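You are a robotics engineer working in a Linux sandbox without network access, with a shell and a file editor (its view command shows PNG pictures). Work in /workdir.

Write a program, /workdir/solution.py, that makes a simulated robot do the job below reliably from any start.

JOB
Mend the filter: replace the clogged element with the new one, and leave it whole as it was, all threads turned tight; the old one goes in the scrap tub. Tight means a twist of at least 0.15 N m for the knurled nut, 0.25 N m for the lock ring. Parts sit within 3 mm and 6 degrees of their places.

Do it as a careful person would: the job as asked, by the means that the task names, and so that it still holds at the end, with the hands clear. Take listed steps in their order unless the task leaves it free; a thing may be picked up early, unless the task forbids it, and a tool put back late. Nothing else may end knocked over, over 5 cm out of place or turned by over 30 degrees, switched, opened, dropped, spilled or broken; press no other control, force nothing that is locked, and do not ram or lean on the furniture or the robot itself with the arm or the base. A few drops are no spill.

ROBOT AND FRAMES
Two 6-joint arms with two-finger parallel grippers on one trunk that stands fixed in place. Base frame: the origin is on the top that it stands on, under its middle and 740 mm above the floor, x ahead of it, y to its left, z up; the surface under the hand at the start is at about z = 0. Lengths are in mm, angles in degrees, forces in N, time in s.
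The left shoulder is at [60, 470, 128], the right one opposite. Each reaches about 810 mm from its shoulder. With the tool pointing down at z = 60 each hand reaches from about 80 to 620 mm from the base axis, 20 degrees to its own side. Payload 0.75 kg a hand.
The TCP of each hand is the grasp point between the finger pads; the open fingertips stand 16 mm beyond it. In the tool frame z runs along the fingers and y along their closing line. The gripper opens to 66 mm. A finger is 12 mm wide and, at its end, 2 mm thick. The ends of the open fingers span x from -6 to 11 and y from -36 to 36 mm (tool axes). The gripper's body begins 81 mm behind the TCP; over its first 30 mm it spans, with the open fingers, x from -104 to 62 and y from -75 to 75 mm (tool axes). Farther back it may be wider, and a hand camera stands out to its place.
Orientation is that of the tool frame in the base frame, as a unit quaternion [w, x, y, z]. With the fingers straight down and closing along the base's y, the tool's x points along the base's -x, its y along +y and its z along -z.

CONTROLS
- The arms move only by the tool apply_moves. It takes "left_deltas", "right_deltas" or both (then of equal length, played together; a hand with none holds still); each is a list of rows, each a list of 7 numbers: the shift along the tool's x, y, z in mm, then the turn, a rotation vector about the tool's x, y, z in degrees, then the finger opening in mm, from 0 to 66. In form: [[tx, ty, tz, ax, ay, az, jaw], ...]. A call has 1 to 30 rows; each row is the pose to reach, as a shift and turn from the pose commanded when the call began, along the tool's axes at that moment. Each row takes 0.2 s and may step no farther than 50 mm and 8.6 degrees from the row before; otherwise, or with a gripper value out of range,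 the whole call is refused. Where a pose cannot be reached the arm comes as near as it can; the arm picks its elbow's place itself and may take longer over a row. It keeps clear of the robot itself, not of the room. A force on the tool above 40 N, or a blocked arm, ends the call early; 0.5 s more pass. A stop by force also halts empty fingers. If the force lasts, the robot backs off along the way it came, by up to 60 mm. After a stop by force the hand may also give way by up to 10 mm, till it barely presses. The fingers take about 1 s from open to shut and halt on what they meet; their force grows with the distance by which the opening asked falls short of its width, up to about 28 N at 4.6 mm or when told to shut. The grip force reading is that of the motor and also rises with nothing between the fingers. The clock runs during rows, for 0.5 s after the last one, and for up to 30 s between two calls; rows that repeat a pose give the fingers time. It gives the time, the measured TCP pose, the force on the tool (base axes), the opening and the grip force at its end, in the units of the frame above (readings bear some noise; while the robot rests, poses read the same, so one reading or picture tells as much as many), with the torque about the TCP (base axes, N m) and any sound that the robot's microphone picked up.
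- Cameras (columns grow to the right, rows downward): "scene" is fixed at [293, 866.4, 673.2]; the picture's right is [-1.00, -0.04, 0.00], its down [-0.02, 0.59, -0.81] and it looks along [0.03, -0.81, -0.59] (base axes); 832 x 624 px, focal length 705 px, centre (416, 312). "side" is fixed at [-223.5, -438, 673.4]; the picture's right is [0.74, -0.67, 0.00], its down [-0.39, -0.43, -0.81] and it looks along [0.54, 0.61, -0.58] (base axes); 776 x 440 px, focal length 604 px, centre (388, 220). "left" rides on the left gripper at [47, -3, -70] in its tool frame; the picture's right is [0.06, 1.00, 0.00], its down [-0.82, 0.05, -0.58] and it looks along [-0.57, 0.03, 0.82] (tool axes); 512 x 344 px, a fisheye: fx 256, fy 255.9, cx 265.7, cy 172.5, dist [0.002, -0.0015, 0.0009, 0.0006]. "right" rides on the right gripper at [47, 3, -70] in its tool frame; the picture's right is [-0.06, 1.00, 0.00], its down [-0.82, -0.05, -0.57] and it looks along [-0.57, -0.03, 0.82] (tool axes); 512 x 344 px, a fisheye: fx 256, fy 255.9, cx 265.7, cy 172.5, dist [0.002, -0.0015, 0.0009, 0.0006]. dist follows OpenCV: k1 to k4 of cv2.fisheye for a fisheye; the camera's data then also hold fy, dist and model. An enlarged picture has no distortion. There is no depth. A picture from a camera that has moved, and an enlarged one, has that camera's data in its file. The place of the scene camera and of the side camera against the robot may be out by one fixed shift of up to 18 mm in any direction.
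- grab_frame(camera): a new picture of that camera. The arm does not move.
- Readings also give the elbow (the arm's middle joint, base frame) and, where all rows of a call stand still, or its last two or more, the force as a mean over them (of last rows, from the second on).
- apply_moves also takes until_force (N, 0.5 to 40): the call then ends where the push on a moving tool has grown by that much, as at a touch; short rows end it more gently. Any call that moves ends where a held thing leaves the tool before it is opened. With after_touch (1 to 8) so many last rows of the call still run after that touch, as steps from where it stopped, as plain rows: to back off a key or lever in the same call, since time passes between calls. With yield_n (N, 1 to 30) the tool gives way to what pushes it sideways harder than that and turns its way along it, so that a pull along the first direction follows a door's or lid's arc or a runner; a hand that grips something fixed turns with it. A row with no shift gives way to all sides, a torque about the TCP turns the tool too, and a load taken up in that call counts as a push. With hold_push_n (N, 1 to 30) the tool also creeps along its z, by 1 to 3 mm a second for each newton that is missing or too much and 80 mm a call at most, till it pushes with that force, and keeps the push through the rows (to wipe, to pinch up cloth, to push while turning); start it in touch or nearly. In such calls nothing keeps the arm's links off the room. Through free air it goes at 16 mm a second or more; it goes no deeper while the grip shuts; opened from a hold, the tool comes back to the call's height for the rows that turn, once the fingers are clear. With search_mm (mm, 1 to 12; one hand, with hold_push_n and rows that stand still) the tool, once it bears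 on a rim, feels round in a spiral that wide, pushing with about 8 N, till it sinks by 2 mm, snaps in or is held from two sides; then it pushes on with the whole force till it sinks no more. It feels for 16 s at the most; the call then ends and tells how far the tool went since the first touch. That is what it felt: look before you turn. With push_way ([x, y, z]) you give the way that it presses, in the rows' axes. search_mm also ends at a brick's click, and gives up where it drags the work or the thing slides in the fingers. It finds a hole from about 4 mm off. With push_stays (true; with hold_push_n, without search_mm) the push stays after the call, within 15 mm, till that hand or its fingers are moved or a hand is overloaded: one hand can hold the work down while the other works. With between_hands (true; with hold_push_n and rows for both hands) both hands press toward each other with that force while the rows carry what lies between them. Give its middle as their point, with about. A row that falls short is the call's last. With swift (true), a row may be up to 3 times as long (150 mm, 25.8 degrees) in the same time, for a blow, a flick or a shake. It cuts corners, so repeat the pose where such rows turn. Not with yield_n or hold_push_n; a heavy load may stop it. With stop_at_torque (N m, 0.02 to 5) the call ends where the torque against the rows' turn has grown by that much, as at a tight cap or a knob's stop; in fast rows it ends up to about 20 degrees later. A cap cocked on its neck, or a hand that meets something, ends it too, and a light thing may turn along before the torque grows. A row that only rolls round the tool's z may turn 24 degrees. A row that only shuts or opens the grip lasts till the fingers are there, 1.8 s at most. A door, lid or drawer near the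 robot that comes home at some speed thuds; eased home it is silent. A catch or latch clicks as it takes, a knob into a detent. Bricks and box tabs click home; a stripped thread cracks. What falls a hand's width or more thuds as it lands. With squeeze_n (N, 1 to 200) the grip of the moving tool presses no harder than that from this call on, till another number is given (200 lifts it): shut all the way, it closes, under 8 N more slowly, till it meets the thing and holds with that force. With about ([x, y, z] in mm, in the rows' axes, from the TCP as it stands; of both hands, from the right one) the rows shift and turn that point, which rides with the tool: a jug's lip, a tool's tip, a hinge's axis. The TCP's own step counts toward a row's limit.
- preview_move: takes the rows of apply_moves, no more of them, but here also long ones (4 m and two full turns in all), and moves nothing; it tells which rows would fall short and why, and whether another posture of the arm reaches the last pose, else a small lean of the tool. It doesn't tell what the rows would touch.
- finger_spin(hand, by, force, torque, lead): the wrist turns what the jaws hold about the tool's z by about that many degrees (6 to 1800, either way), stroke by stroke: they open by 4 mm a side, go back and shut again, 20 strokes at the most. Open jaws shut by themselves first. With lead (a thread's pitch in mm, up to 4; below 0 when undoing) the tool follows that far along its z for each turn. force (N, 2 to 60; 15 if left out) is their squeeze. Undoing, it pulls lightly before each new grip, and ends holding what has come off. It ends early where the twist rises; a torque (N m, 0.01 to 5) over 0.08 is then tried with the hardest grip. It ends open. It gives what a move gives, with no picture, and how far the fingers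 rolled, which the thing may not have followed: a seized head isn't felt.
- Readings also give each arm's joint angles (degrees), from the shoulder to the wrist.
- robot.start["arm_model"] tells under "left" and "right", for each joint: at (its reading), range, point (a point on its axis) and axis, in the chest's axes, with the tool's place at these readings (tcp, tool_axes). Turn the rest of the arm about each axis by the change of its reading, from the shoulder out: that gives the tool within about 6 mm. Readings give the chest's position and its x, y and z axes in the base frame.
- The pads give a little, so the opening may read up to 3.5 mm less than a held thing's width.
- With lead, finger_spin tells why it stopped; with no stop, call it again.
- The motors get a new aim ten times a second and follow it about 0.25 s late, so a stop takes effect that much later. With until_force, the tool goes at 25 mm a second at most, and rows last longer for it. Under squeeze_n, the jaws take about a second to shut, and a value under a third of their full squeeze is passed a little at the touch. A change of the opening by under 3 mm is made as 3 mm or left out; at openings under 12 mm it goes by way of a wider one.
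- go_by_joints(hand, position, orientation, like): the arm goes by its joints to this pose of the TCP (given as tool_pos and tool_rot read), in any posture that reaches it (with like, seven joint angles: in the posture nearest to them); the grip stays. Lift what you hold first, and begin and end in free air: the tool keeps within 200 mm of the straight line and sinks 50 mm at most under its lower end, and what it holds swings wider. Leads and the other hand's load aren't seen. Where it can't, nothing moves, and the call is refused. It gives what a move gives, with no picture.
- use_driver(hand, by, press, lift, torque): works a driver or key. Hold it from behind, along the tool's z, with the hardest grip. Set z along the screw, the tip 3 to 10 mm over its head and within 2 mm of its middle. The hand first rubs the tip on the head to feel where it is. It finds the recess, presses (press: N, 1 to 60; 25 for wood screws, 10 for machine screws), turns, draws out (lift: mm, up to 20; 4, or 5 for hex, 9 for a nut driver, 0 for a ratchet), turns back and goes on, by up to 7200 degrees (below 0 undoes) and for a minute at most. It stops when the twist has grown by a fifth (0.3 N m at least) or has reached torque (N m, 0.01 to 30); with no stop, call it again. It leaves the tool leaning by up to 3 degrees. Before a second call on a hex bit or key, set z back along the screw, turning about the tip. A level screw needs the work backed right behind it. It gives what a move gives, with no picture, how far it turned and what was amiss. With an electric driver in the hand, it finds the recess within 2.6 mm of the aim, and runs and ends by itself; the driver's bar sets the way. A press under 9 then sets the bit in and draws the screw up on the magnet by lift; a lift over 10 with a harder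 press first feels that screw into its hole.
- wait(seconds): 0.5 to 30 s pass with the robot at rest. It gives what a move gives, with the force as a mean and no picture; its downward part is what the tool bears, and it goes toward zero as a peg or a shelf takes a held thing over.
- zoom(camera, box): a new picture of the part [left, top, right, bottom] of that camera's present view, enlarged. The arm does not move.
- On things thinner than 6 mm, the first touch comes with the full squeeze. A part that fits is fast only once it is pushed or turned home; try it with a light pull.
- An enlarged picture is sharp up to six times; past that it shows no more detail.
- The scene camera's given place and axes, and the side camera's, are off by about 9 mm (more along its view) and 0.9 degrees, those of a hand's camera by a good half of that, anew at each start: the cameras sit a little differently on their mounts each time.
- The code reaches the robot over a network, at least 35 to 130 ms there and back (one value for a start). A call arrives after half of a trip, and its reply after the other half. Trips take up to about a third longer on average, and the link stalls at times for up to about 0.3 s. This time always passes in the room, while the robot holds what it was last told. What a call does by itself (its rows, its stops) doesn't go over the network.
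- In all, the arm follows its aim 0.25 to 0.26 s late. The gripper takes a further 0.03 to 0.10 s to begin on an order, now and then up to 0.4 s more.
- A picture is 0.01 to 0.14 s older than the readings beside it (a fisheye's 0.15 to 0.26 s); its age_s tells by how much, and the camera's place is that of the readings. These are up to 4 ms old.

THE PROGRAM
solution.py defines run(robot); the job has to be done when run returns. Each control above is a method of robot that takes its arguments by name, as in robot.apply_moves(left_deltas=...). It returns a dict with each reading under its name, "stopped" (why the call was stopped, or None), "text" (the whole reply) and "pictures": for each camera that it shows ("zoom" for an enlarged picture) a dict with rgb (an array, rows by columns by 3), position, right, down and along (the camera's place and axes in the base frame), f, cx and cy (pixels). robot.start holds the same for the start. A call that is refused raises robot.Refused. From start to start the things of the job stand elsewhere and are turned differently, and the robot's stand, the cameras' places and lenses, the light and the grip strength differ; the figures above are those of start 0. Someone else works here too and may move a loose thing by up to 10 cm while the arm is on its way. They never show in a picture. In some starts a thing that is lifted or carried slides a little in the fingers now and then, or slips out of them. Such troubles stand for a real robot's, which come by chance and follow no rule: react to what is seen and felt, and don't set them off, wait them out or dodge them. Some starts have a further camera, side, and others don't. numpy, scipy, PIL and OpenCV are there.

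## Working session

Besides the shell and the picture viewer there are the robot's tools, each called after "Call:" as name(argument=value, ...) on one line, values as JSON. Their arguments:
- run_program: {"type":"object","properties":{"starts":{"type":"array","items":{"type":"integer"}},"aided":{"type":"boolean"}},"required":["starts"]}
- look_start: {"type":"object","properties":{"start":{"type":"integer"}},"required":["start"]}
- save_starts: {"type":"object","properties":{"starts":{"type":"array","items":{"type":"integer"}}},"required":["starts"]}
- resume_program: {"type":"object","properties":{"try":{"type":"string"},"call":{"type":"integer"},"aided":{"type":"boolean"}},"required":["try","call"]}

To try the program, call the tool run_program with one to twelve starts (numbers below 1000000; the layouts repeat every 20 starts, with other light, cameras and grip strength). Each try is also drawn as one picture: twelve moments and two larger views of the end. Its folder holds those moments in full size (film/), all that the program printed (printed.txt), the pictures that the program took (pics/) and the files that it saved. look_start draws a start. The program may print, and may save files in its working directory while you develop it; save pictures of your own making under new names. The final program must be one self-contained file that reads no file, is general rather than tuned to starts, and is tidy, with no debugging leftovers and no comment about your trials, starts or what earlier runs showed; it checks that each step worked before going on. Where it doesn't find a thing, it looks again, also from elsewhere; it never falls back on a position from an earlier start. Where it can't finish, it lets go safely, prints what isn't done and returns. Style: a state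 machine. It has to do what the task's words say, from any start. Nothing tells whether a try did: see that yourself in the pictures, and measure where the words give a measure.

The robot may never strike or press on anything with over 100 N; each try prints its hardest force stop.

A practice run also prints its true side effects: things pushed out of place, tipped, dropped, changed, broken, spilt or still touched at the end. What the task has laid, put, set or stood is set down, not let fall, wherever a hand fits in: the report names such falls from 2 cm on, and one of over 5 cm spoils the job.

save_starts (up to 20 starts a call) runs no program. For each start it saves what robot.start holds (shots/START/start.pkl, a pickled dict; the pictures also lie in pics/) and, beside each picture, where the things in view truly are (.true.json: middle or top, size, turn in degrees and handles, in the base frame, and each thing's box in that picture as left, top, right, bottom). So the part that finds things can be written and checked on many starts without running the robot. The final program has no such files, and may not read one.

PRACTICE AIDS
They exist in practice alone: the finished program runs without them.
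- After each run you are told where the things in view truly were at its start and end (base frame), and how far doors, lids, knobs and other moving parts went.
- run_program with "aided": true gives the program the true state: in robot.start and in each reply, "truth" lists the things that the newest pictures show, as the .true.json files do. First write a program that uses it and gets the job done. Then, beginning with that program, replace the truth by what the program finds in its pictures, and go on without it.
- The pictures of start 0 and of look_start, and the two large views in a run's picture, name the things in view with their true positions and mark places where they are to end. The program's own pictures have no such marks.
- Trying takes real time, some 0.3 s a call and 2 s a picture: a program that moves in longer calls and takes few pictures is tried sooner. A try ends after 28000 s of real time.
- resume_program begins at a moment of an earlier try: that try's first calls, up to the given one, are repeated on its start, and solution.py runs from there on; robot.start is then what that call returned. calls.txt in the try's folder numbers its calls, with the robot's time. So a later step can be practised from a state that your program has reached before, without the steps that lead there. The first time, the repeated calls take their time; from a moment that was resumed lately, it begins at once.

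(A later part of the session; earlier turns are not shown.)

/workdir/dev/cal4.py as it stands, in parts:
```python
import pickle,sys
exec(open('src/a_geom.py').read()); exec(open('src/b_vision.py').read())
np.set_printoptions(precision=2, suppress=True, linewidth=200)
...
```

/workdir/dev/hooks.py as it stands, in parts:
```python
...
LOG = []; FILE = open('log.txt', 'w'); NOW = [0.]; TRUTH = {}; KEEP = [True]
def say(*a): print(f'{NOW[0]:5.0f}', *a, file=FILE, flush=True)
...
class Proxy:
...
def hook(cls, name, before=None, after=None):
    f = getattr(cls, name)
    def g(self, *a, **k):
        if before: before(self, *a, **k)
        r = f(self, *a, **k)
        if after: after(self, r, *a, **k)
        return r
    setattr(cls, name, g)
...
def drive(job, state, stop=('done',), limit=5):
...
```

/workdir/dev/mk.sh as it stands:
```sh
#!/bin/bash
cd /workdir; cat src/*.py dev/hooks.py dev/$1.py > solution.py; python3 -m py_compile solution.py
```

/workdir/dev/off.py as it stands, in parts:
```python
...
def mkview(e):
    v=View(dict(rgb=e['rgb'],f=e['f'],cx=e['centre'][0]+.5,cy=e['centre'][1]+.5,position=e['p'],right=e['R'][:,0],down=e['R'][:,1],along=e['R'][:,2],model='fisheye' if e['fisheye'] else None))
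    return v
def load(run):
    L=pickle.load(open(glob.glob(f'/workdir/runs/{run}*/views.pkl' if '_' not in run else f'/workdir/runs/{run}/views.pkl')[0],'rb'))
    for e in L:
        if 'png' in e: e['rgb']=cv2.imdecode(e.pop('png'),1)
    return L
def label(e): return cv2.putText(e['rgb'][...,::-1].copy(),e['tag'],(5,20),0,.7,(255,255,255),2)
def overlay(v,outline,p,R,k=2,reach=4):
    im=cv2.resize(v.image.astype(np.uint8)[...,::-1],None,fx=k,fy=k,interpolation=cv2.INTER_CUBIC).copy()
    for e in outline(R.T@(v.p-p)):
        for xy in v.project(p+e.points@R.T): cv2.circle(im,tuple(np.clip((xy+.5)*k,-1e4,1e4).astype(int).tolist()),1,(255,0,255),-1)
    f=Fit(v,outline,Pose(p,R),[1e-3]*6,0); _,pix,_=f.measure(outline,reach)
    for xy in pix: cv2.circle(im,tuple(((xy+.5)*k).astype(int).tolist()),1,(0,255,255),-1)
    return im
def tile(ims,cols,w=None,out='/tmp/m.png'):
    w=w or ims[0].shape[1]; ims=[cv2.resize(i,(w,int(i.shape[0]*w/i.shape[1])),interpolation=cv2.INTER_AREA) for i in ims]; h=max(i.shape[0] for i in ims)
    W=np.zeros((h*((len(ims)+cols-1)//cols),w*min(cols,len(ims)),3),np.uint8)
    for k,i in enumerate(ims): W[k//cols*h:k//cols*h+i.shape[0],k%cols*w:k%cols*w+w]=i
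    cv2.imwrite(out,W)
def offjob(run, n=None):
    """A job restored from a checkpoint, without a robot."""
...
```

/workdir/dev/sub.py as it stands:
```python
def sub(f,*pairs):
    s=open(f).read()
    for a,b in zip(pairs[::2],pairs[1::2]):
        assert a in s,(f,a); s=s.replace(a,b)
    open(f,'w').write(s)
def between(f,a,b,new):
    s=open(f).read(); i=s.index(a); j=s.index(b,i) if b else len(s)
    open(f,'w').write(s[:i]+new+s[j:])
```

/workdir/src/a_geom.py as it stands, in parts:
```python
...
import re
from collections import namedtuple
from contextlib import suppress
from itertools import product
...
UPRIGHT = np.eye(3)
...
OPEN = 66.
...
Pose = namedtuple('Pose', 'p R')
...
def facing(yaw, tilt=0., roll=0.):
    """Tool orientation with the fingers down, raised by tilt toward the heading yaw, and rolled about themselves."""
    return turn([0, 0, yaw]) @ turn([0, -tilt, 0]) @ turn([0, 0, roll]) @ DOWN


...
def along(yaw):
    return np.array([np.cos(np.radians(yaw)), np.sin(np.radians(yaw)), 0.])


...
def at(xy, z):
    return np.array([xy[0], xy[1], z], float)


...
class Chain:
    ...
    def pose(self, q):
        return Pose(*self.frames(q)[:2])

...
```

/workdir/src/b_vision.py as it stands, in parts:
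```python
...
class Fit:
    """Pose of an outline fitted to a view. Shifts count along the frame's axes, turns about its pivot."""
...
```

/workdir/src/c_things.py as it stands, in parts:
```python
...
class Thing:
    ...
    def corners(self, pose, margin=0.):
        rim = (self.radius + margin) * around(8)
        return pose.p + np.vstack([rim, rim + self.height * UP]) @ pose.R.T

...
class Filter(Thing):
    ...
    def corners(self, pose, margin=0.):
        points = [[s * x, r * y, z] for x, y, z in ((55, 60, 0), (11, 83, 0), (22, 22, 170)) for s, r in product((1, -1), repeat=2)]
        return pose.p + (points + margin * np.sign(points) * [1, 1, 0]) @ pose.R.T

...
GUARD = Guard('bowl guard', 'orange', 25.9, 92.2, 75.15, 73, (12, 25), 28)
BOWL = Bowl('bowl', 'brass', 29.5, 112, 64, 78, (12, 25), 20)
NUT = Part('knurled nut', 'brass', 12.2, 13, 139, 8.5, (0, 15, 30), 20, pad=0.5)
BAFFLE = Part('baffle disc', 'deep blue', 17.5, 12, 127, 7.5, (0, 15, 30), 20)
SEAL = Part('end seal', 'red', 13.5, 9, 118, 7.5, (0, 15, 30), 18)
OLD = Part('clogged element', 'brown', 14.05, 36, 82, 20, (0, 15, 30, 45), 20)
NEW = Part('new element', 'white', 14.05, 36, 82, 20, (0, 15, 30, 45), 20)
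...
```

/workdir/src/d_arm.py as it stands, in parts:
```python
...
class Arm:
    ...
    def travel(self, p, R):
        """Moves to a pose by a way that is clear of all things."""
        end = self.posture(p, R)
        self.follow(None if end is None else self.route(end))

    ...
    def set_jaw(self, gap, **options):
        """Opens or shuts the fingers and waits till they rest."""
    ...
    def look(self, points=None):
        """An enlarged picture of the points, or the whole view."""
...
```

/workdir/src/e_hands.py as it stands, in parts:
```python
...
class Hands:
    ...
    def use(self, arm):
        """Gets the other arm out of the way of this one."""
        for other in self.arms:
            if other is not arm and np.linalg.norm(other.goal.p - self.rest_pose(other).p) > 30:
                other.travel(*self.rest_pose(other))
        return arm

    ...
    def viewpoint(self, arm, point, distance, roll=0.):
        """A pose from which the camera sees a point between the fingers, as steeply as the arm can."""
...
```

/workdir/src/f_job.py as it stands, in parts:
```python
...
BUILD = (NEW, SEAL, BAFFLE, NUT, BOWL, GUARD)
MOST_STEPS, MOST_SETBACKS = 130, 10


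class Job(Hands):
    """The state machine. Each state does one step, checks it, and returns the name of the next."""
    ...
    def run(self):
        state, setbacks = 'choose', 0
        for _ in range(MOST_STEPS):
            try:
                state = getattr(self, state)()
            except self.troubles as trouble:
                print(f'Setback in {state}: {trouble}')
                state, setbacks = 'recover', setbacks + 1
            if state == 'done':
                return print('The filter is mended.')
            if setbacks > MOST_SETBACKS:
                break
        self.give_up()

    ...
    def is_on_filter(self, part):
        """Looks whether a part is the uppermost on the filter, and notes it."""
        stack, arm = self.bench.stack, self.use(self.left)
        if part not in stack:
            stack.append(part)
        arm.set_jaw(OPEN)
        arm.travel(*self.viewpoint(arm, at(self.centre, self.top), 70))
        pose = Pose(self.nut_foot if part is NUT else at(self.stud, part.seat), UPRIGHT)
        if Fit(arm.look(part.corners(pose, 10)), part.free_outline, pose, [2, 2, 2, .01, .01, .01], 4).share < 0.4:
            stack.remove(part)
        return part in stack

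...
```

```bash
cd /workdir; for s in 16 17 20; do echo == $s; sed -n '/STATE tighten_ring/,/STATE put_on/p' runs/027_start$s/log.txt | tail -22 | cut -c1-150; done; echo == 19 nut;  sed -n '/STATE tighten_nut/,/STATE put_on/p' runs/027_start19/log.txt | tail -24 | cut -c1-150
```

```text
== 16
 1399     twist -0.06 miss [-0.01 -0.56 -1.3 ] gap 57.7
 1400     twist 0.15 miss [-0.09 -0.42 -1.3 ] gap 57.7
 1402     twist -0.09 miss [-0.29 -0.44 -1.25] gap 57.7
 1403     twist 0.05 miss [-0.26 -0.5  -1.53] gap 57.7
 1405     twist 0.07 miss [-0.15 -0.49 -1.57] gap 57.7
 1406     twist 0.17 miss [-0.27 -0.53 -1.55] gap 57.7
 1419     twist 0.11 miss [0.44 0.35 1.42] gap 57.7
 1421     twist 0.12 miss [ 0.57 -0.07  1.61] gap 57.7
 1422     twist 0.02 miss [0.58 0.1  1.55] gap 57.7
 1423     twist -0.08 miss [ 0.97 -0.18  1.42] gap 57.7
 1425     twist 0.03 miss [ 0.91 -0.24  1.22] gap 57.7
 1426     twist 0.14 miss [ 0.76 -0.45  1.25] gap 57.7
 1428     twist -0.08 miss [ 0.63 -0.41  0.99] gap 57.7
 1429     twist -0.13 miss [ 0.64 -0.6   0.79] gap 57.7
 1430     twist 0.16 miss [ 0.44 -0.6   0.67] gap 57.7
 1443     twist 0.32 miss [ 0.54  0.16 -0.85] gap 57.7 [truth [320.0, 150.0] z55.0 yaw -105.0 tilt 0 age 0]
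 1445     twist 0.27 miss [ 3.31  2.59 -0.61] gap 57.0
 1456     twist 0.36 miss [ 0.87  0.98 -0.86] gap 57.4 [truth [320.0, 150.0] z55.0 yaw -111.0 tilt 0 age 0]
 1457     twist 0.40 miss [ 5.33  3.97 -0.8 ] gap 56.7 [truth [320.0, 150.0] z55.0 yaw -111.0 tilt 0 age 0]
 1467 CHECKPOINT put_on call 875 ['bowl']
 1467     bowl guard [331.45 586.48] scrap tub [ 328.87 -102.02]
 1467 STATE put_on
== 17
 1436     twist 0.06 miss [-0.34 -0.07 -0.61] gap 57.4
 1449     twist 0.11 miss [-0.29 -0.22  0.55] gap 57.7
 1451     twist -0.11 miss [-0.31 -0.2   0.52] gap 57.7
 1452     twist 0.15 miss [-0.57 -0.3   0.27] gap 57.7
 1454     twist 0.10 miss [-0.57 -0.23  0.22] gap 57.7
 1455     twist -0.00 miss [-0.52 -0.25  0.5 ] gap 57.7
 1456     twist -0.05 miss [-0.68 -0.25  0.38] gap 57.7
 1458     twist 0.02 miss [-0.47 -0.33  0.45] gap 57.7
 1459     twist -0.03 miss [-0.49  0.02  0.77] gap 57.7
 1461     twist 0.08 miss [-0.35  0.01  0.48] gap 57.7
 1473     twist 0.07 miss [-0.    0.01  0.13] gap 57.7
 1475     twist 0.07 miss [-0.03  0.03  0.21] gap 57.7
 1476     twist 0.07 miss [ 0.02 -0.05  0.14] gap 57.7
 1478     twist -0.06 miss [0.12 0.12 0.2 ] gap 57.7
 1479     twist 0.20 miss [0.19 0.07 0.26] gap 57.7
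 1480     twist 0.31 miss [ 0.82 -0.08 -0.26] gap 57.7 [truth [320.0, 150.0] z55.0 yaw -63.0 tilt 0 age 0]
 1482     twist 0.47 miss [ 2.76 -0.37  0.3 ] gap 57.0 [truth [320.0, 150.0] z55.0 yaw -67.0 tilt 0 age 0]
 1484     twist 0.52 miss [ 1.63 -0.24  0.46] gap 57.4 [truth [320.0, 150.0] z55.0 yaw -69.0 tilt 0 age 0]
 1496     twist 0.44 miss [ 1.47  3.02 -1.41] gap 57.0 [truth [320.0, 150.0] z55.0 yaw -69.0 tilt 0 age 0]
 1506 CHECKPOINT put_on call 877 ['bowl']
 1506     bowl guard [331.43 600.45] scrap tub [ 356.93 -187.91]
 1506 STATE put_on
== 20
 1411     twist 0.15 miss [-0.77  0.24  0.54] gap 57.2
 1413     twist 0.09 miss [-0.61  0.14  0.83] gap 57.2
 1414     twist 0.19 miss [-0.82  0.36  0.72] gap 57.2
 1415     twist 0.07 miss [-0.73  0.44  1.  ] gap 57.2
 1417     twist 0.11 miss [-0.31  0.76  1.21] gap 57.2
 1418     twist 0.07 miss [-0.26  0.62  1.32] gap 57.2
 1431     twist 0.08 miss [-0.65  0.19  0.  ] gap 57.8
 1432     twist 0.10 miss [-0.57  0.21 -0.05] gap 57.8
 1433     twist -0.11 miss [-0.59  0.34  0.2 ] gap 57.8
 1435     twist 0.00 miss [-0.56  0.07  0.28] gap 57.8
 1436     twist 0.07 miss [-0.49  0.11  0.35] gap 57.8
 1437     twist 0.18 miss [-0.57  0.27  0.74] gap 57.8
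 1439     twist 0.04 miss [-0.51  0.06  0.53] gap 57.8
 1440     twist -0.06 miss [-0.16  0.2   0.73] gap 57.8
 1442     twist 0.15 miss [-0.03  0.24  0.78] gap 57.8
 1454     twist 0.29 miss [-0.06  1.08  0.6 ] gap 57.6
 1455     twist 0.42 miss [1.31 2.   0.64] gap 57.2 [truth [320.0, 150.0] z55.0 yaw -15.0 tilt 0 age 0]
 1457     twist 0.59 miss [4.27 3.61 0.61] gap 57.0 [truth [320.0, 150.0] z55.0 yaw -17.0 tilt 0 age 0]
 1468     twist 0.78 miss [1.63 3.47 0.56] gap 57.4 [truth [320.0, 150.0] z55.0 yaw -18.0 tilt 0 age 0]
 1477 CHECKPOINT put_on call 877 ['bowl']
 1477     bowl guard [331.67 600.73] scrap tub [ 350.7  -180.23]
 1477 STATE put_on
== 19 nut
 1139     twist 0.11 miss [-0.18 -1.71 -0.69] gap 23.8
 1140     twist 0.08 miss [-0.65 -1.52 -0.89] gap 23.8
 1142     twist 0.07 miss [-1.12 -1.35 -1.  ] gap 23.8
 1143     twist 0.10 miss [-1.41 -0.67 -1.11] gap 23.8
 1144     twist 0.08 miss [-1.5  -0.21 -1.02] gap 23.8
 1145     twist 0.09 miss [-1.32  0.26 -1.11] gap 23.8
 1159    slow settle 7s [-0.18 -0.07  0.34] bias [ 0.05 -0.16  0.18 -0.06 -0.13  0.09]
 1162   gripped      p=[327.82  53.82 158.1 ] dp=[-0.48  0.23  0.43] dR=[ 0.15  0.02 -0.11] q6=152.3 F=[-0.3  0.7 -0.3] M=[-0.08  0.   -0.04] gap=23.5
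 1163     twist 0.13 miss [-0.21  0.23  0.33] gap 23.5
 1165     twist 0.09 miss [-0.04  0.06  0.33] gap 23.5
 1166     twist 0.11 miss [ 0.15 -0.11  0.24] gap 23.5
 1167     twist 0.13 miss [ 0.15 -0.38  0.15] gap 23.5
 1168     twist 0.12 miss [-0.25 -0.45  0.14] gap 23.5
 1170     twist 0.23 miss [-0.63  0.07  0.13] gap 22.1
 1171     twist 0.26 miss [-0.62 -0.03  0.13] gap 22.1
 1172     twist 0.32 miss [-0.62  0.07  0.03] gap 22.1 [truth [320.0, 50.0] z139.0 yaw 48.0 tilt 0 age 0]
 1173     twist 0.34 miss [-0.61 -0.03  0.04] gap 22.1 [truth [320.0, 50.0] z139.0 yaw 45.0 tilt 0 age 0]
 1174     twist 0.34 miss [-0.71  0.18  0.12] gap 22.3 [truth [320.0, 50.0] z139.0 yaw 42.0 tilt 0 age 0]
 1175     twist 0.42 miss [-0.7   0.17  0.03] gap 22.3 [truth [320.0, 50.0] z139.0 yaw 39.0 tilt 0 age 0]
 1176     twist 0.48 miss [-0.7   0.18  0.03] gap 22.3 [truth [320.0, 50.0] z139.0 yaw 36.0 tilt 0 age 0]
 1176   release      p=[327.61  53.61 157.69] dp=[-0.7   0.18  0.03] dR=[0.27 0.01 1.36] q6=-20.2 F=[ 1.5 -3.4  1.2] M=[ 0.06 -0.01  0.48] gap=22.3 fo
 1182 CHECKPOINT put_on call 686 ['knurled nut']
 1182     bowl guard [332.   600.36] bowl [344.36 451.1 ] scrap tub [224.57 -80.21]
 1182 STATE put_on
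```

```bash
cd /workdir; cat > /tmp/v.py <<'E'
exec(open('/workdir/dev/off.py').read())
L=load('027_start9'); job=offjob('027_start9',242)
v=mkview(L[37]); ims=[overlay(v,BOWL.free_outline,at(job.stud,64),UPRIGHT,1)]
ims.append(label(L[46]))
for s in (2,4,5,6,3,1,0,13,15):
    for l in open(f'runs/026_start{s}/log.txt'):
        if 'on filter' in l and 'guard' not in l:
            k=int(l.split(' v')[1].split()[0]); print(s,l.strip()); ims.append(label(load(f'026_start{s}')[k]))
ims.append(label(load('027_start20')[-1]))
tile(ims,3,520)
E
python3 /tmp/v.py
```

```text
3 636   on filter knurled nut True v41 [truth [270.0, 100.0] z145.0 yaw 112.0 tilt 0 age 0]
```

View /tmp/m.png

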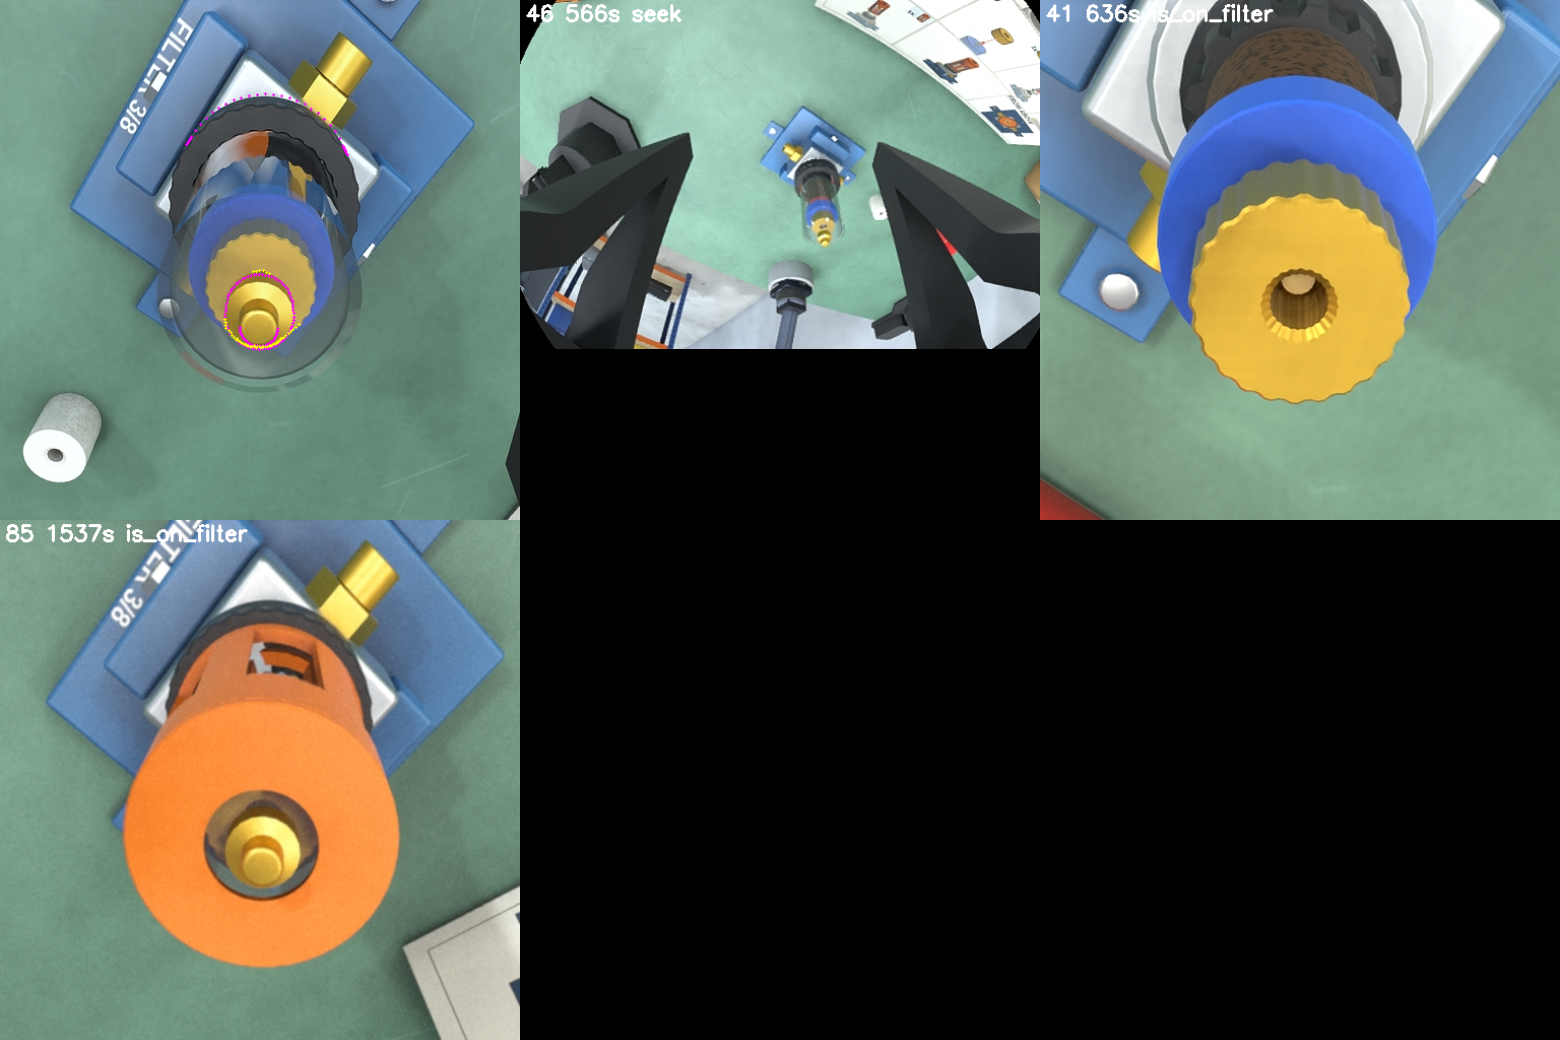

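```bash
cd /workdir; cat > /tmp/ed.py <<'E'
exec(open('dev/sub.py').read())
sub('src/f_job.py',
"        arm.travel(*self.viewpoint(arm, at(self.centre, self.top), 70))\n",
"        arm.travel(at(self.centre - 110 * along(self.yaw), 220), facing(self.yaw))\n",
"MOST_STEPS, MOST_SETBACKS = 130, 10\n", "MOST_STEPS, MOST_TRIES = 130, 4\n",
"state, setbacks = 'choose', 0\n", "state, setbacks = 'choose', Counter()\n",
"                state, setbacks = 'recover', setbacks + 1\n", "                setbacks[state, tuple(self.bench.stack)] += 1\n                state = 'recover'\n",
"            if setbacks > MOST_SETBACKS:\n", "            if MOST_TRIES in setbacks.values():\n")
sub('src/a_geom.py', "from collections import namedtuple\n", "from collections import Counter, namedtuple\n")
E
python3 /tmp/ed.py
cat > dev/s6.py <<'E'
SEEN = [None]
def stage(job):
    st = job.bench.stack
    if job.bench.filter is None or job.views or not job.bench.bare.any() or any(a.load for a in job.arms) or SEEN[0] == list(st): return
    SEEN[0] = list(st)
    order = [OLD if not job.scrapped else NEW, SEAL, BAFFLE, NUT, BOWL, GUARD]
    arm = job.use(job.left); arm.set_jaw(OPEN)
    arm.travel(at(job.centre - 110 * along(job.yaw), 220), facing(job.yaw))
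    for k in (len(st) - 1, len(st)):
        if 0 <= k < 6:
            part = order[k]; pose = Pose(job.nut_foot if part is NUT else at(job.stud, part.seat), UPRIGHT)
            v = arm.look(part.corners(pose, 10)); LOG[-1].update(part=part.name, there=k < len(st), pose=pose.p)
            say('  stage', part.name, k < len(st), f'v{v.id}', Fit(v, part.free_outline, pose, [2, 2, 2, .01, .01, .01], 4).share)
hook(Job, 'choose', before=stage)
def run(robot):
    drive(Job(Proxy(robot)), 'gauge_left', limit=4)
E
dev/mk.sh s6
```

```text
(no output)
```

Call:
run_program(starts=[9,21,22,23,24,25,26,27,28,33,35,36], aided=true)

```text
start 9: the program ran to its end; ended at 1141 s after 717 calls; force stops 0; side effects: none; picture: runs/028_start9/film.png
truly, at the start (base frame, mm): swirl vane middle [270.0, 150.0, 76.0], turned -90.0 degrees; new element middle [263.0, 0.0, 18.0], turned 100.0 degrees; end seal middle [270.0, 150.0, 122.0], turned -90.0 degrees; baffle disc middle [270.0, 150.0, 133.0], turned -90.0 degrees; clear filter bowl middle [270.0, 150.0, 120.0], turned -90.0 degrees; knurled nut middle [270.0, 150.0, 145.0], turned -90.0 degrees; lock ring middle [270.0, 150.0, 64.0], turned -90.0 degrees; bowl guard middle [270.0, 150.0, 121.0], turned -90.0 degrees; clogged element middle [270.0, 150.0, 100.0], turned -90.0 degrees; scrap tub top [300.0, -180.0, 4.0], turned -90.0 degrees; scrap tub middle [300.0, -180.0, 23.0], turned -90.0 degrees; leaflet middle [574.0, 88.0, 133.0], turned -80.0 degrees
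truly, at the end (base frame, mm): swirl vane middle [270.0, 150.0, 76.0], turned -90.0 degrees; new element middle [269.0, 150.0, 100.0], turned 103.0 degrees; end seal middle [270.0, 150.0, 123.0], turned -77.0 degrees; baffle disc middle [270.0, 150.0, 133.0], turned -88.0 degrees; clear filter bowl middle [354.0, 461.0, 56.0], turned -19.0 degrees; knurled nut middle [189.0, 130.0, 7.0], turned 91.0 degrees; lock ring middle [353.0, 462.0, 10.0], turned 49.0 degrees; bowl guard middle [318.0, 608.0, 46.0], turned -7.0 degrees; clogged element middle [298.0, -180.0, 22.0], turned 178.0 degrees; scrap tub top [300.0, -180.0, 4.0], turned -90.0 degrees; scrap tub middle [300.0, -180.0, 23.0], turned -90.0 degrees; air hose parcel middle [620.0, -380.0, 45.0], turned -85.0 degrees
692 SETBACK in put_aside Setback('stopped in row 7 (left hand): the held thing left the tool; the commanded pose is now the measured one')
1098 SETBACK in put_on Setback('no hand has room to grip the knurled nut')
1108 SETBACK in put_on Setback('no hand has room to grip the knurled nut')
1118 SETBACK in put_on Setback('no hand has room to grip the knurled nut')
1128 SETBACK in put_on Setback('no hand has room to grip the knurled nut')
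GAVE UP
Not done: the knurled nut on, the bowl on, the bowl guard on, the knurled nut tight, the lock ring tight, the guard snapped home

start 21: the program ran to its end; ended at 1650 s after 1023 calls; force stops 0; side effects: none; picture: runs/028_start21/film.png
truly, at the start (base frame, mm): swirl vane middle [320.0, 150.0, 76.0], turned -90.0 degrees; new element middle [502.0, 22.0, 18.0], turned -47.0 degrees; end seal middle [320.0, 150.0, 122.0], turned -90.0 degrees; baffle disc middle [320.0, 150.0, 133.0], turned -90.0 degrees; clear filter bowl middle [320.0, 150.0, 120.0], turned -90.0 degrees; knurled nut middle [320.0, 150.0, 145.0], turned -90.0 degrees; lock ring middle [320.0, 150.0, 64.0], turned -90.0 degrees; bowl guard middle [320.0, 150.0, 121.0], turned -90.0 degrees; clogged element middle [320.0, 150.0, 100.0], turned -90.0 degrees; scrap tub top [263.0, -40.0, 4.0], turned -78.0 degrees; scrap tub middle [263.0, -40.0, 23.0], turned -78.0 degrees; leaflet middle [648.0, 140.0, 133.0], turned -90.0 degrees
truly, at the end (base frame, mm): swirl vane middle [320.0, 150.0, 76.0], turned -90.0 degrees; new element middle [320.0, 150.0, 100.0], turned -57.0 degrees; end seal middle [320.0, 149.0, 122.0], turned -74.0 degrees; baffle disc middle [320.0, 150.0, 133.0], turned -90.0 degrees; clear filter bowl middle [320.0, 149.0, 120.0], turned -88.0 degrees; knurled nut middle [320.0, 150.0, 145.0], turned 105.0 degrees; lock ring middle [320.0, 150.0, 64.0], turned -14.0 degrees; bowl guard middle [320.0, 150.0, 121.0], turned -89.0 degrees; clogged element middle [263.0, -39.0, 22.0], turned -106.0 degrees; scrap tub top [263.0, -40.0, 4.0], turned -78.0 degrees
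reached done

start 22: the program ran to its end; ended at 1771 s after 1053 calls; force stops 0; side effects: none; picture: runs/028_start22/film.png
truly, at the start (base frame, mm): swirl vane middle [320.0, 50.0, 76.0], turned -90.0 degrees; new element middle [342.0, -95.0, 18.0], turned -78.0 degrees; baffle disc middle [320.0, 50.0, 133.0], turned -90.0 degrees; clear filter bowl middle [320.0, 50.0, 120.0], turned -90.0 degrees; knurled nut middle [320.0, 50.0, 145.0], turned -90.0 degrees; lock ring middle [320.0, 50.0, 64.0], turned -90.0 degrees; bowl guard middle [320.0, 50.0, 121.0], turned -90.0 degrees; clogged element middle [320.0, 50.0, 100.0], turned -90.0 degrees; scrap tub top [212.0, -105.0, 4.0], turned 136.0 degrees; scrap tub middle [212.0, -105.0, 23.0], turned 136.0 degrees; leaflet middle [534.0, -73.0, 133.0], turned -91.0 degrees
truly, at the end (base frame, mm): swirl vane middle [320.0, 50.0, 76.0], turned -90.0 degrees; new element middle [320.0, 49.0, 100.0], turned -59.0 degrees; end seal middle [320.0, 50.0, 122.0], turned -81.0 degrees; baffle disc middle [320.0, 50.0, 133.0], turned -79.0 degrees; clear filter bowl middle [320.0, 50.0, 120.0], turned -90.0 degrees; knurled nut middle [320.0, 50.0, 145.0], turned 98.0 degrees; lock ring middle [320.0, 50.0, 64.0], turned -36.0 degrees; bowl guard middle [320.0, 50.0, 121.0], turned -90.0 degrees; clogged element middle [213.0, -106.0, 22.0], turned -65.0 degrees; scrap tub top [212.0, -105.0, 4.0], turned 136.0 degrees; scrap tub middle [212.0, -105.0, 23.0], turned 136.0 degrees
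reached done

start 23: the program ran to its end; ended at 1526 s after 923 calls; force stops 0; side effects: none; picture: runs/028_start23/film.png
truly, at the start (base frame, mm): swirl vane middle [270.0, 100.0, 76.0], turned -90.0 degrees; new element middle [158.0, 20.0, 18.0], turned 154.0 degrees; clear filter bowl middle [270.0, 100.0, 120.0], turned -90.0 degrees; knurled nut middle [270.0, 100.0, 145.0], turned -90.0 degrees; lock ring middle [270.0, 100.0, 64.0], turned -90.0 degrees; bowl guard middle [270.0, 100.0, 121.0], turned -90.0 degrees; clogged element middle [270.0, 100.0, 100.0], turned -90.0 degrees; scrap tub top [290.0, -96.0, 4.0], turned -95.0 degrees; leaflet middle [561.0, 122.0, 133.0], turned -70.0 degrees; scrap tub middle [290.0, -96.0, 23.0], turned -95.0 degrees; air hose parcel middle [620.0, -430.0, 45.0], turned -85.0 degrees
truly, at the end (base frame, mm): swirl vane middle [271.0, 100.0, 76.0], turned -89.0 degrees; new element middle [270.0, 100.0, 100.0], turned 173.0 degrees; end seal middle [270.0, 100.0, 122.0], turned -70.0 degrees; baffle disc middle [270.0, 100.0, 133.0], turned -85.0 degrees; clear filter bowl middle [270.0, 100.0, 120.0], turned -91.0 degrees; knurled nut middle [270.0, 100.0, 145.0], turned 103.0 degrees; lock ring middle [270.0, 100.0, 64.0], turned -26.0 degrees; bowl guard middle [270.0, 100.0, 121.0], turned -91.0 degrees; clogged element middle [290.0, -96.0, 22.0], turned -76.0 degrees; scrap tub top [290.0, -96.0, 4.0], turned -95.0 degrees; air hose parcel middle [620.0, -430.0, 45.0], turned -85.0 degrees; scrap tub middle [290.0, -96.0, 23.0], turned -95.0 degrees; leaflet middle [561.0, 122.0, 133.0], turned -70.0 degrees
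reached done

start 24: the program ran to its end; ended at 1724 s after 1031 calls; force stops 0; side effects: none; picture: runs/028_start24/film.png
truly, at the start (base frame, mm): swirl vane middle [320.0, 50.0, 76.0], turned -90.0 degrees; new element middle [292.0, -149.0, 18.0], turned -142.0 degrees; end seal middle [320.0, 50.0, 122.0], turned -90.0 degrees; baffle disc middle [320.0, 50.0, 133.0], turned -90.0 degrees; clear filter bowl middle [320.0, 50.0, 120.0], turned -90.0 degrees; lock ring middle [320.0, 50.0, 64.0], turned -90.0 degrees; bowl guard middle [320.0, 50.0, 121.0], turned -90.0 degrees; clogged element middle [320.0, 50.0, 100.0], turned -90.0 degrees; scrap tub top [350.0, -280.0, 4.0], turned -90.0 degrees; scrap tub middle [350.0, -280.0, 23.0], turned -90.0 degrees
truly, at the end (base frame, mm): swirl vane middle [320.0, 50.0, 76.0], turned -90.0 degrees; new element middle [320.0, 50.0, 100.0], turned -107.0 degrees; end seal middle [320.0, 49.0, 122.0], turned -88.0 degrees; baffle disc middle [320.0, 49.0, 133.0], turned -88.0 degrees; clear filter bowl middle [320.0, 50.0, 120.0], turned -89.0 degrees; knurled nut middle [320.0, 50.0, 145.0], turned 120.0 degrees; lock ring middle [320.0, 50.0, 64.0], turned -19.0 degrees; bowl guard middle [320.0, 50.0, 121.0], turned -90.0 degrees; clogged element middle [352.0, -278.0, 22.0], turned 130.0 degrees; scrap tub top [350.0, -280.0, 4.0], turned -90.0 degrees; scrap tub middle [350.0, -280.0, 23.0], turned -90.0 degrees
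reached done

start 25: the program ran to its end; ended at 1554 s after 915 calls; force stops 0; side effects: none; picture: runs/028_start25/film.png
truly, at the start (base frame, mm): swirl vane middle [270.0, 150.0, 76.0], turned -90.0 degrees; new element middle [329.0, -39.0, 18.0], turned -111.0 degrees; baffle disc middle [270.0, 150.0, 133.0], turned -90.0 degrees; clear filter bowl middle [270.0, 150.0, 120.0], turned -90.0 degrees; knurled nut middle [270.0, 150.0, 145.0], turned -90.0 degrees; lock ring middle [270.0, 150.0, 64.0], turned -90.0 degrees; bowl guard middle [270.0, 150.0, 121.0], turned -90.0 degrees; clogged element middle [270.0, 150.0, 100.0], turned -90.0 degrees; scrap tub top [214.0, -9.0, 4.0], turned -86.0 degrees; leaflet middle [549.0, 222.0, 133.0], turned -107.0 degrees; scrap tub middle [214.0, -9.0, 23.0], turned -86.0 degrees; air hose parcel middle [620.0, -380.0, 45.0], turned -85.0 degrees
truly, at the end (base frame, mm): swirl vane middle [270.0, 150.0, 76.0], turned -90.0 degrees; new element middle [270.0, 149.0, 100.0], turned -160.0 degrees; end seal middle [270.0, 150.0, 122.0], turned -89.0 degrees; baffle disc middle [270.0, 150.0, 133.0], turned -90.0 degrees; clear filter bowl middle [270.0, 150.0, 120.0], turned -89.0 degrees; knurled nut middle [270.0, 150.0, 145.0], turned 102.0 degrees; lock ring middle [270.0, 150.0, 64.0], turned -6.0 degrees; bowl guard middle [270.0, 150.0, 121.0], turned -90.0 degrees; clogged element middle [212.0, -9.0, 22.0], turned -90.0 degrees; scrap tub top [214.0, -9.0, 4.0], turned -85.0 degrees; leaflet middle [549.0, 222.0, 133.0], turned -107.0 degrees; air hose parcel middle [620.0, -380.0, 45.0], turned -85.0 degrees
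644 SETBACK in put_aside Setback('stopped in row 18 (left hand): the held thing left the tool; the commanded pose is now the measured one')
reached done

start 26: the program ran to its end; ended at 1649 s after 1024 calls; force stops 0; side effects: none; picture: runs/028_start26/film.png
truly, at the start (base frame, mm): swirl vane middle [320.0, 150.0, 76.0], turned -90.0 degrees; new element middle [247.0, -110.0, 18.0], turned 129.0 degrees; end seal middle [320.0, 150.0, 122.0], turned -90.0 degrees; baffle disc middle [320.0, 150.0, 133.0], turned -90.0 degrees; clear filter bowl middle [320.0, 150.0, 120.0], turned -90.0 degrees; knurled nut middle [320.0, 150.0, 145.0], turned -90.0 degrees; lock ring middle [320.0, 150.0, 64.0], turned -90.0 degrees; bowl guard middle [320.0, 150.0, 121.0], turned -90.0 degrees; clogged element middle [320.0, 150.0, 100.0], turned -90.0 degrees; scrap tub top [350.0, -180.0, 4.0], turned -90.0 degrees; scrap tub middle [350.0, -180.0, 23.0], turned -90.0 degrees; leaflet middle [585.0, 54.0, 133.0], turned -79.0 degrees
truly, at the end (base frame, mm): swirl vane middle [320.0, 150.0, 76.0], turned -90.0 degrees; new element middle [320.0, 150.0, 100.0], turned 118.0 degrees; end seal middle [321.0, 150.0, 122.0], turned -74.0 degrees; baffle disc middle [320.0, 150.0, 133.0], turned -89.0 degrees; clear filter bowl middle [320.0, 150.0, 120.0], turned -87.0 degrees; knurled nut middle [320.0, 150.0, 145.0], turned 102.0 degrees; lock ring middle [320.0, 150.0, 64.0], turned -15.0 degrees; bowl guard middle [320.0, 150.0, 121.0], turned -89.0 degrees; clogged element middle [350.0, -179.0, 22.0], turned -116.0 degrees; scrap tub top [350.0, -180.0, 4.0], turned -90.0 degrees; scrap tub middle [350.0, -180.0, 23.0],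 turned -90.0 degrees
reached done

start 27: the program ran to its end; ended at 1551 s after 962 calls; force stops 0; side effects: none; picture: runs/028_start27/film.png
truly, at the start (base frame, mm): swirl vane middle [270.0, 150.0, 76.0], turned -90.0 degrees; new element middle [136.0, 17.0, 18.0], turned 59.0 degrees; baffle disc middle [270.0, 150.0, 133.0], turned -90.0 degrees; clear filter bowl middle [270.0, 150.0, 120.0], turned -90.0 degrees; knurled nut middle [270.0, 150.0, 145.0], turned -90.0 degrees; lock ring middle [270.0, 150.0, 64.0], turned -90.0 degrees; bowl guard middle [270.0, 150.0, 121.0], turned -90.0 degrees; clogged element middle [270.0, 150.0, 100.0], turned -90.0 degrees; scrap tub top [352.0, 4.0, 4.0], turned -166.0 degrees; leaflet middle [615.0, 255.0, 133.0], turned -81.0 degrees; scrap tub middle [352.0, 4.0, 23.0], turned -166.0 degrees; air hose parcel middle [620.0, -380.0, 45.0], turned -85.0 degrees
truly, at the end (base frame, mm): swirl vane middle [270.0, 150.0, 76.0], turned -90.0 degrees; new element middle [270.0, 149.0, 100.0], turned 83.0 degrees; end seal middle [270.0, 149.0, 122.0], turned -87.0 degrees; baffle disc middle [270.0, 150.0, 133.0], turned -89.0 degrees; clear filter bowl middle [270.0, 150.0, 120.0], turned -90.0 degrees; knurled nut middle [270.0, 150.0, 145.0], turned 142.0 degrees; lock ring middle [270.0, 150.0, 64.0], turned -18.0 degrees; bowl guard middle [270.0, 150.0, 121.0], turned -90.0 degrees; clogged element middle [352.0, 2.0, 22.0], turned -91.0 degrees; scrap tub top [352.0, 4.0, 4.0], turned -166.0 degrees; leaflet middle [615.0, 255.0, 133.0], turned -81.0 degrees; air hose parcel middle [620.0, -380.0, 45.0], turned -85.0 degrees
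reached done

start 28: the program ran to its end; ended at 1764 s after 1096 calls; force stops 0; side effects: none; picture: runs/028_start28/film.png
truly, at the start (base frame, mm): swirl vane middle [320.0, 50.0, 76.0], turned -90.0 degrees; new element middle [267.0, -33.0, 18.0], turned 105.0 degrees; end seal middle [320.0, 50.0, 122.0], turned -90.0 degrees; baffle disc middle [320.0, 50.0, 133.0], turned -90.0 degrees; clear filter bowl middle [320.0, 50.0, 120.0], turned -90.0 degrees; knurled nut middle [320.0, 50.0, 145.0], turned -90.0 degrees; lock ring middle [320.0, 50.0, 64.0], turned -90.0 degrees; bowl guard middle [320.0, 50.0, 121.0], turned -90.0 degrees; clogged element middle [320.0, 50.0, 100.0], turned -90.0 degrees; scrap tub top [388.0, -167.0, 4.0], turned -151.0 degrees; scrap tub middle [388.0, -167.0, 23.0], turned -151.0 degrees; leaflet middle [634.0, 45.0, 133.0], turned -94.0 degrees
truly, at the end (base frame, mm): swirl vane middle [320.0, 50.0, 76.0], turned -90.0 degrees; new element middle [320.0, 50.0, 100.0], turned 164.0 degrees; end seal middle [320.0, 50.0, 122.0], turned -83.0 degrees; baffle disc middle [320.0, 50.0, 133.0], turned -88.0 degrees; clear filter bowl middle [320.0, 50.0, 120.0], turned -91.0 degrees; knurled nut middle [320.0, 50.0, 145.0], turned 108.0 degrees; lock ring middle [320.0, 50.0, 64.0], turned -39.0 degrees; bowl guard middle [320.0, 50.0, 121.0], turned -91.0 degrees; clogged element middle [389.0, -165.0, 22.0], turned -137.0 degrees; scrap tub top [388.0, -167.0, 4.0], turned -151.0 degrees; scrap tub middle [388.0, -167.0, 23.0], turned -151.0 degrees
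reached done

start 33: the program ran to its end; ended at 1622 s after 997 calls; force stops 0; side effects: none; picture: runs/028_start33/film.png
truly, at the start (base frame, mm): new element middle [135.0, 49.0, 18.0], turned 116.0 degrees; clear filter bowl middle [270.0, 150.0, 120.0], turned -90.0 degrees; knurled nut middle [270.0, 150.0, 145.0], turned -90.0 degrees; lock ring middle [270.0, 150.0, 64.0], turned -90.0 degrees; bowl guard middle [270.0, 150.0, 121.0], turned -90.0 degrees; clogged element middle [270.0, 150.0, 100.0], turned -90.0 degrees; scrap tub top [300.0, -180.0, 4.0], turned -90.0 degrees; leaflet middle [550.0, 267.0, 133.0], turned -88.0 degrees; scrap tub middle [300.0, -180.0, 23.0], turned -90.0 degrees; air hose parcel middle [620.0, -380.0, 45.0], turned -85.0 degrees
truly, at the end (base frame, mm): swirl vane middle [270.0, 150.0, 76.0], turned -90.0 degrees; new element middle [270.0, 149.0, 100.0], turned 140.0 degrees; end seal middle [270.0, 149.0, 122.0], turned -87.0 degrees; baffle disc middle [270.0, 149.0, 133.0], turned -89.0 degrees; clear filter bowl middle [270.0, 149.0, 120.0], turned -91.0 degrees; knurled nut middle [270.0, 150.0, 145.0], turned 125.0 degrees; lock ring middle [270.0, 150.0, 64.0], turned -23.0 degrees; bowl guard middle [270.0, 150.0, 121.0], turned -90.0 degrees; clogged element middle [300.0, -179.0, 22.0], turned -127.0 degrees; scrap tub top [300.0, -180.0, 4.0], turned -90.0 degrees; leaflet middle [550.0, 267.0, 133.0], turned -88.0 degrees; scrap tub middle [300.0, -180.0, 23.0], turned -90.0 degrees; air hose parcel middle [620.0, -380.0, 45.0], turned -85.0 degrees
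reached done

start 35: the program ran to its end; ended at 1628 s after 1003 calls; force stops 0; side effects: none; picture: runs/028_start35/film.png
truly, at the start (base frame, mm): swirl vane middle [320.0, 150.0, 76.0], turned -90.0 degrees; new element middle [486.0, 180.0, 18.0], turned -153.0 degrees; end seal middle [320.0, 150.0, 122.0], turned -90.0 degrees; baffle disc middle [320.0, 150.0, 133.0], turned -90.0 degrees; clear filter bowl middle [320.0, 150.0, 120.0], turned -90.0 degrees; knurled nut middle [320.0, 150.0, 145.0], turned -90.0 degrees; lock ring middle [320.0, 150.0, 64.0], turned -90.0 degrees; bowl guard middle [320.0, 150.0, 121.0], turned -90.0 degrees; clogged element middle [320.0, 150.0, 100.0], turned -90.0 degrees; scrap tub top [350.0, -180.0, 4.0], turned -90.0 degrees; scrap tub middle [350.0, -180.0, 23.0], turned -90.0 degrees; leaflet middle [625.0, 76.0, 133.0], turned -91.0 degrees
truly, at the end (base frame, mm): swirl vane middle [320.0, 150.0, 76.0], turned -90.0 degrees; new element middle [320.0, 150.0, 100.0], turned -120.0 degrees; end seal middle [320.0, 150.0, 122.0], turned -90.0 degrees; baffle disc middle [320.0, 149.0, 133.0], turned -91.0 degrees; clear filter bowl middle [320.0, 150.0, 120.0], turned -90.0 degrees; knurled nut middle [320.0, 150.0, 145.0], turned 112.0 degrees; lock ring middle [320.0, 150.0, 64.0], turned -31.0 degrees; bowl guard middle [320.0, 150.0, 121.0], turned -89.0 degrees; clogged element middle [351.0, -179.0, 22.0], turned -138.0 degrees; scrap tub top [350.0, -180.0, 4.0], turned -90.0 degrees; scrap tub middle [350.0, -180.0, 23.0], turned -90.0 degrees
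reached done

start 36: the program ran to its end; ended at 1611 s after 974 calls; force stops 0; side effects: none; picture: runs/028_start36/film.png
truly, at the start (base frame, mm): swirl vane middle [320.0, 150.0, 76.0], turned -90.0 degrees; new element middle [240.0, 38.0, 18.0], turned -169.0 degrees; clear filter bowl middle [320.0, 150.0, 120.0], turned -90.0 degrees; knurled nut middle [320.0, 150.0, 145.0], turned -90.0 degrees; lock ring middle [320.0, 150.0, 64.0], turned -90.0 degrees; bowl guard middle [320.0, 150.0, 121.0], turned -90.0 degrees; clogged element middle [320.0, 150.0, 100.0], turned -90.0 degrees; scrap tub top [329.0, -103.0, 4.0], turned -135.0 degrees; leaflet middle [609.0, 274.0, 133.0], turned -88.0 degrees; scrap tub middle [329.0, -103.0, 23.0], turned -135.0 degrees
truly, at the end (base frame, mm): swirl vane middle [320.0, 150.0, 76.0], turned -90.0 degrees; new element middle [320.0, 149.0, 100.0], turned -154.0 degrees; end seal middle [320.0, 150.0, 122.0], turned -89.0 degrees; baffle disc middle [321.0, 150.0, 133.0], turned -89.0 degrees; clear filter bowl middle [320.0, 150.0, 120.0], turned -89.0 degrees; knurled nut middle [320.0, 150.0, 145.0], turned -12.0 degrees; lock ring middle [320.0, 150.0, 64.0], turned -72.0 degrees; bowl guard middle [320.0, 150.0, 121.0], turned -88.0 degrees; clogged element middle [330.0, -102.0, 22.0], turned -134.0 degrees; scrap tub top [329.0, -103.0, 4.0], turned -135.0 degrees; leaflet middle [609.0, 274.0, 133.0], turned -88.0 degrees; scrap tub middle [329.0, -103.0, 23.0], turned -135.0 degrees
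reached done
```

```bash
cd /workdir; for s in 9 25; do echo == $s; grep -n "left the tool" runs/028_start$s/log.txt | head -1; awk '/NOTE.*left the tool/{f=1} f{print; n++} n>52{exit}' runs/028_start$s/log.txt | grep -v "^  File\|^    [a-z~]\|Traceback\|^$\|~~\|^ [a-z].*\[truth" | cut -c1-210; done; grep "plan" runs/028_start9/log.txt | tail -5; grep -h "  stage" runs/028_*/log.txt | awk '{k=$3" "$(NF-2); v=$NF; if(!(k in mn)||v<mn[k])mn[k]=v; if(!(k in mx)||v>mx[k])mx[k]=v} END{for(k in mn) print k, mn[k], mx[k]}' | sort
```

```text
== 9
90:  692    NOTE 384 heard: thud | stopped in row 7 (left hand): the held thing left the tool; the commanded pose is now the measured one
  692    NOTE 384 heard: thud | stopped in row 7 (left hand): the held thing left the tool; the commanded pose is now the measured one
<run_path>.Setback: stopped in row 7 (left hand): the held thing left the tool; the commanded pose is now the measured one
  692   left         p=[162.58 152.32 199.95] dp=[0. 0. 0.] dR=[0. 0. 0.] q6=12.0 F=[-0.1 -1.   0. ] M=[-0.04  0.03 -0.03] gap=0.0 foot=[162.19 152.85 180.88]
  693   right        p=[ 292.46 -406.77  309.59] dp=[-1.06  0.62  1.41] dR=[ 0.09 -0.37  0.17] q6=-2.5 F=[1.  0.1 0.3] M=[-0.02  0.04  0.02] gap=66.0 
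  694 swirl vane[truth [270.0, 150.0] z70.0 yaw -90.0 tilt 0 age 0]
  695 CHECKPOINT recover call 390 ['baffle disc']
  695 STATE recover
  702   SEEK knurled nut
  706   locate knurled nut v47 p=[185.41 116.69  -0.19] n=84 share=1.00 miss=0.31 x=[-0.59  0.69 -0.19 -0.    0.   -0.  ] [truth [189.0, 130.0] z0.0 yaw 91.0 tilt 0 age 0]
  711   stage baffle disc True v48 1.0
  712   stage knurled nut False v49 0.0
  714 CHECKPOINT take_off call 406 ['baffle disc']
  714     scrap tub [ 310.98 -184.43] new element [257.29 -13.29] bowl guard [333.28 599.71] bowl [363.17 449.05] knurled nut [185.41 116.69]
  714 STATE take_off
  727   gripped      p=[270.15 134.14 145.08] dp=[0.49 0.23 0.58] dR=[-0.    0.1   0.08] q6=-2.0 F=[-0.1  0.9 -0.1] M=[-0.01  0.02 -0.01] gap=33.4 foot=[268.08 136.45 127.  ]
  728   grip baffle disc v50 [ 2.52 -0.09 18.2 ] tilt 0.0 gap 33.4 foot [268.81 136.13 126.88] [truth [270.0, 150.0] z127.0 yaw -90.0 tilt 0 age 0]
  730     carry [268.45 136.29 141.88] miss [ 0.07 -0.1   1.18] F [ 0.3  0.1 -0.1]
  732     carry [268.45 136.29 166.  ] miss [-0.18 -0.13  1.06] F [ 0.7 -2.1  1. ]
  733   grip baffle disc v51 [ 2.48 -0.07 18.24] tilt 0.0 gap 33.4 foot [268.3  136.24 167.02] [truth [270.0, 150.0] z167.0 yaw -90.0 tilt 0 age 0]
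== 25
87:  644    NOTE 335 stopped in row 18 (left hand): the held thing left the tool; the commanded pose is now the measured one
  644    NOTE 335 stopped in row 18 (left hand): the held thing left the tool; the commanded pose is now the measured one
<run_path>.Setback: stopped in row 18 (left hand): the held thing left the tool; the commanded pose is now the measured one
  644   left         p=[119.5  193.66  40.91] dp=[0. 0. 0.] dR=[0. 0. 0.] q6=2.4 F=[ 0.5 -1.9  2.2] M=[ 0.11 -0.04 -0.01] gap=9.9 foot=[119.53 194.1   22.65]
  645   right        p=[ 289.81 -409.15  313.24] dp=[-0.95 -0.92  2.49] dR=[ 0.08 -0.29  0.05] q6=-0.8 F=[ 0.1 -0.3 -0.4] M=[ 0.03  0.05 -0.02] gap=66.0 
  646 swirl vane[truth [270.0, 150.0] z70.0 yaw -90.0 tilt 0 age 0]
  647 CHECKPOINT recover call 341 ['baffle disc']
  647 STATE recover
  654   SEEK knurled nut
  666   locate knurled nut v48 p=[122.9  194.56  -0.16] n=59 share=0.70 miss=0.30 x=[ 0.9   0.56 -0.16  0.    0.    0.  ] [truth [116.0, 198.0] z0.0 yaw -48.0 tilt 0 age 0]
  675   stage baffle disc True v49 0.9146341463414634
  676   stage knurled nut False v50 0.0
  677 CHECKPOINT take_off call 360 ['baffle disc']
  677     scrap tub [224.21 -16.81] new element [337.47 -43.06] bowl guard [331.74 601.96] bowl [346.21 449.95] knurled nut [122.9  194.56]
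  677 STATE take_off
  692   gripped      p=[280.32 144.18 144.48] dp=[ 0.45  0.64 -0.02] dR=[-0.05 -0.07 -0.2 ] q6=1.9 F=[ 1.2 -2.4  0.4] M=[ 0.09  0.02 -0.04] gap=33.4 foot=[278.2  146.02 127.  ]
  693   grip baffle disc v51 [ 1.98  0.04 17.61] tilt 0.0 gap 33.4 foot [279.28 145.83 126.86] [truth [270.0, 150.0] z127.0 yaw -90.0 tilt 0 age 0]
  695     carry [278.74 145.93 141.86] miss [-0.4   0.88 -0.11] F [-0.1  0.2 -1. ]
  697     carry [278.74 145.93 166.  ] miss [-0.67  0.98 -0.41] F [ 1.5 -1.8 -0.2]
  698   grip baffle disc v52 [ 1.94  0.06 17.66] tilt 0.0 gap 33.4 foot [278.34 146.64 165.57] [truth [270.0, 150.0] z166.0 yaw -90.0 tilt 0 age 0]
 1108   plan right knurled nut [185.41 116.69  -0.19] -10.0 30
 1118   plan left knurled nut [185.41 116.69  -0.19] -9.2 0
 1118   plan right knurled nut [185.41 116.69  -0.19] -10.0 30
 1128   plan left knurled nut [185.41 116.69  -0.19] -9.2 0
 1128   plan right knurled nut [185.41 116.69  -0.19] -10.0 30
baffle False 0.0 0.0
baffle True 0.9146341463414634 1.0
bowl False 0.0 0.10989010989010989
bowl True 0.44242424242424244 0.9230769230769231
clogged False 0.04716981132075472 0.1320754716981132
clogged True 0.3867924528301887 0.5566037735849056
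end False 0.0 0.0125
end True 0.5625 0.9375
knurled False 0.0 0.0
knurled True 0.7023809523809523 0.8333333333333334
new False 0.0 0.03773584905660377
new True 0.7924528301886793 0.9905660377358491
```

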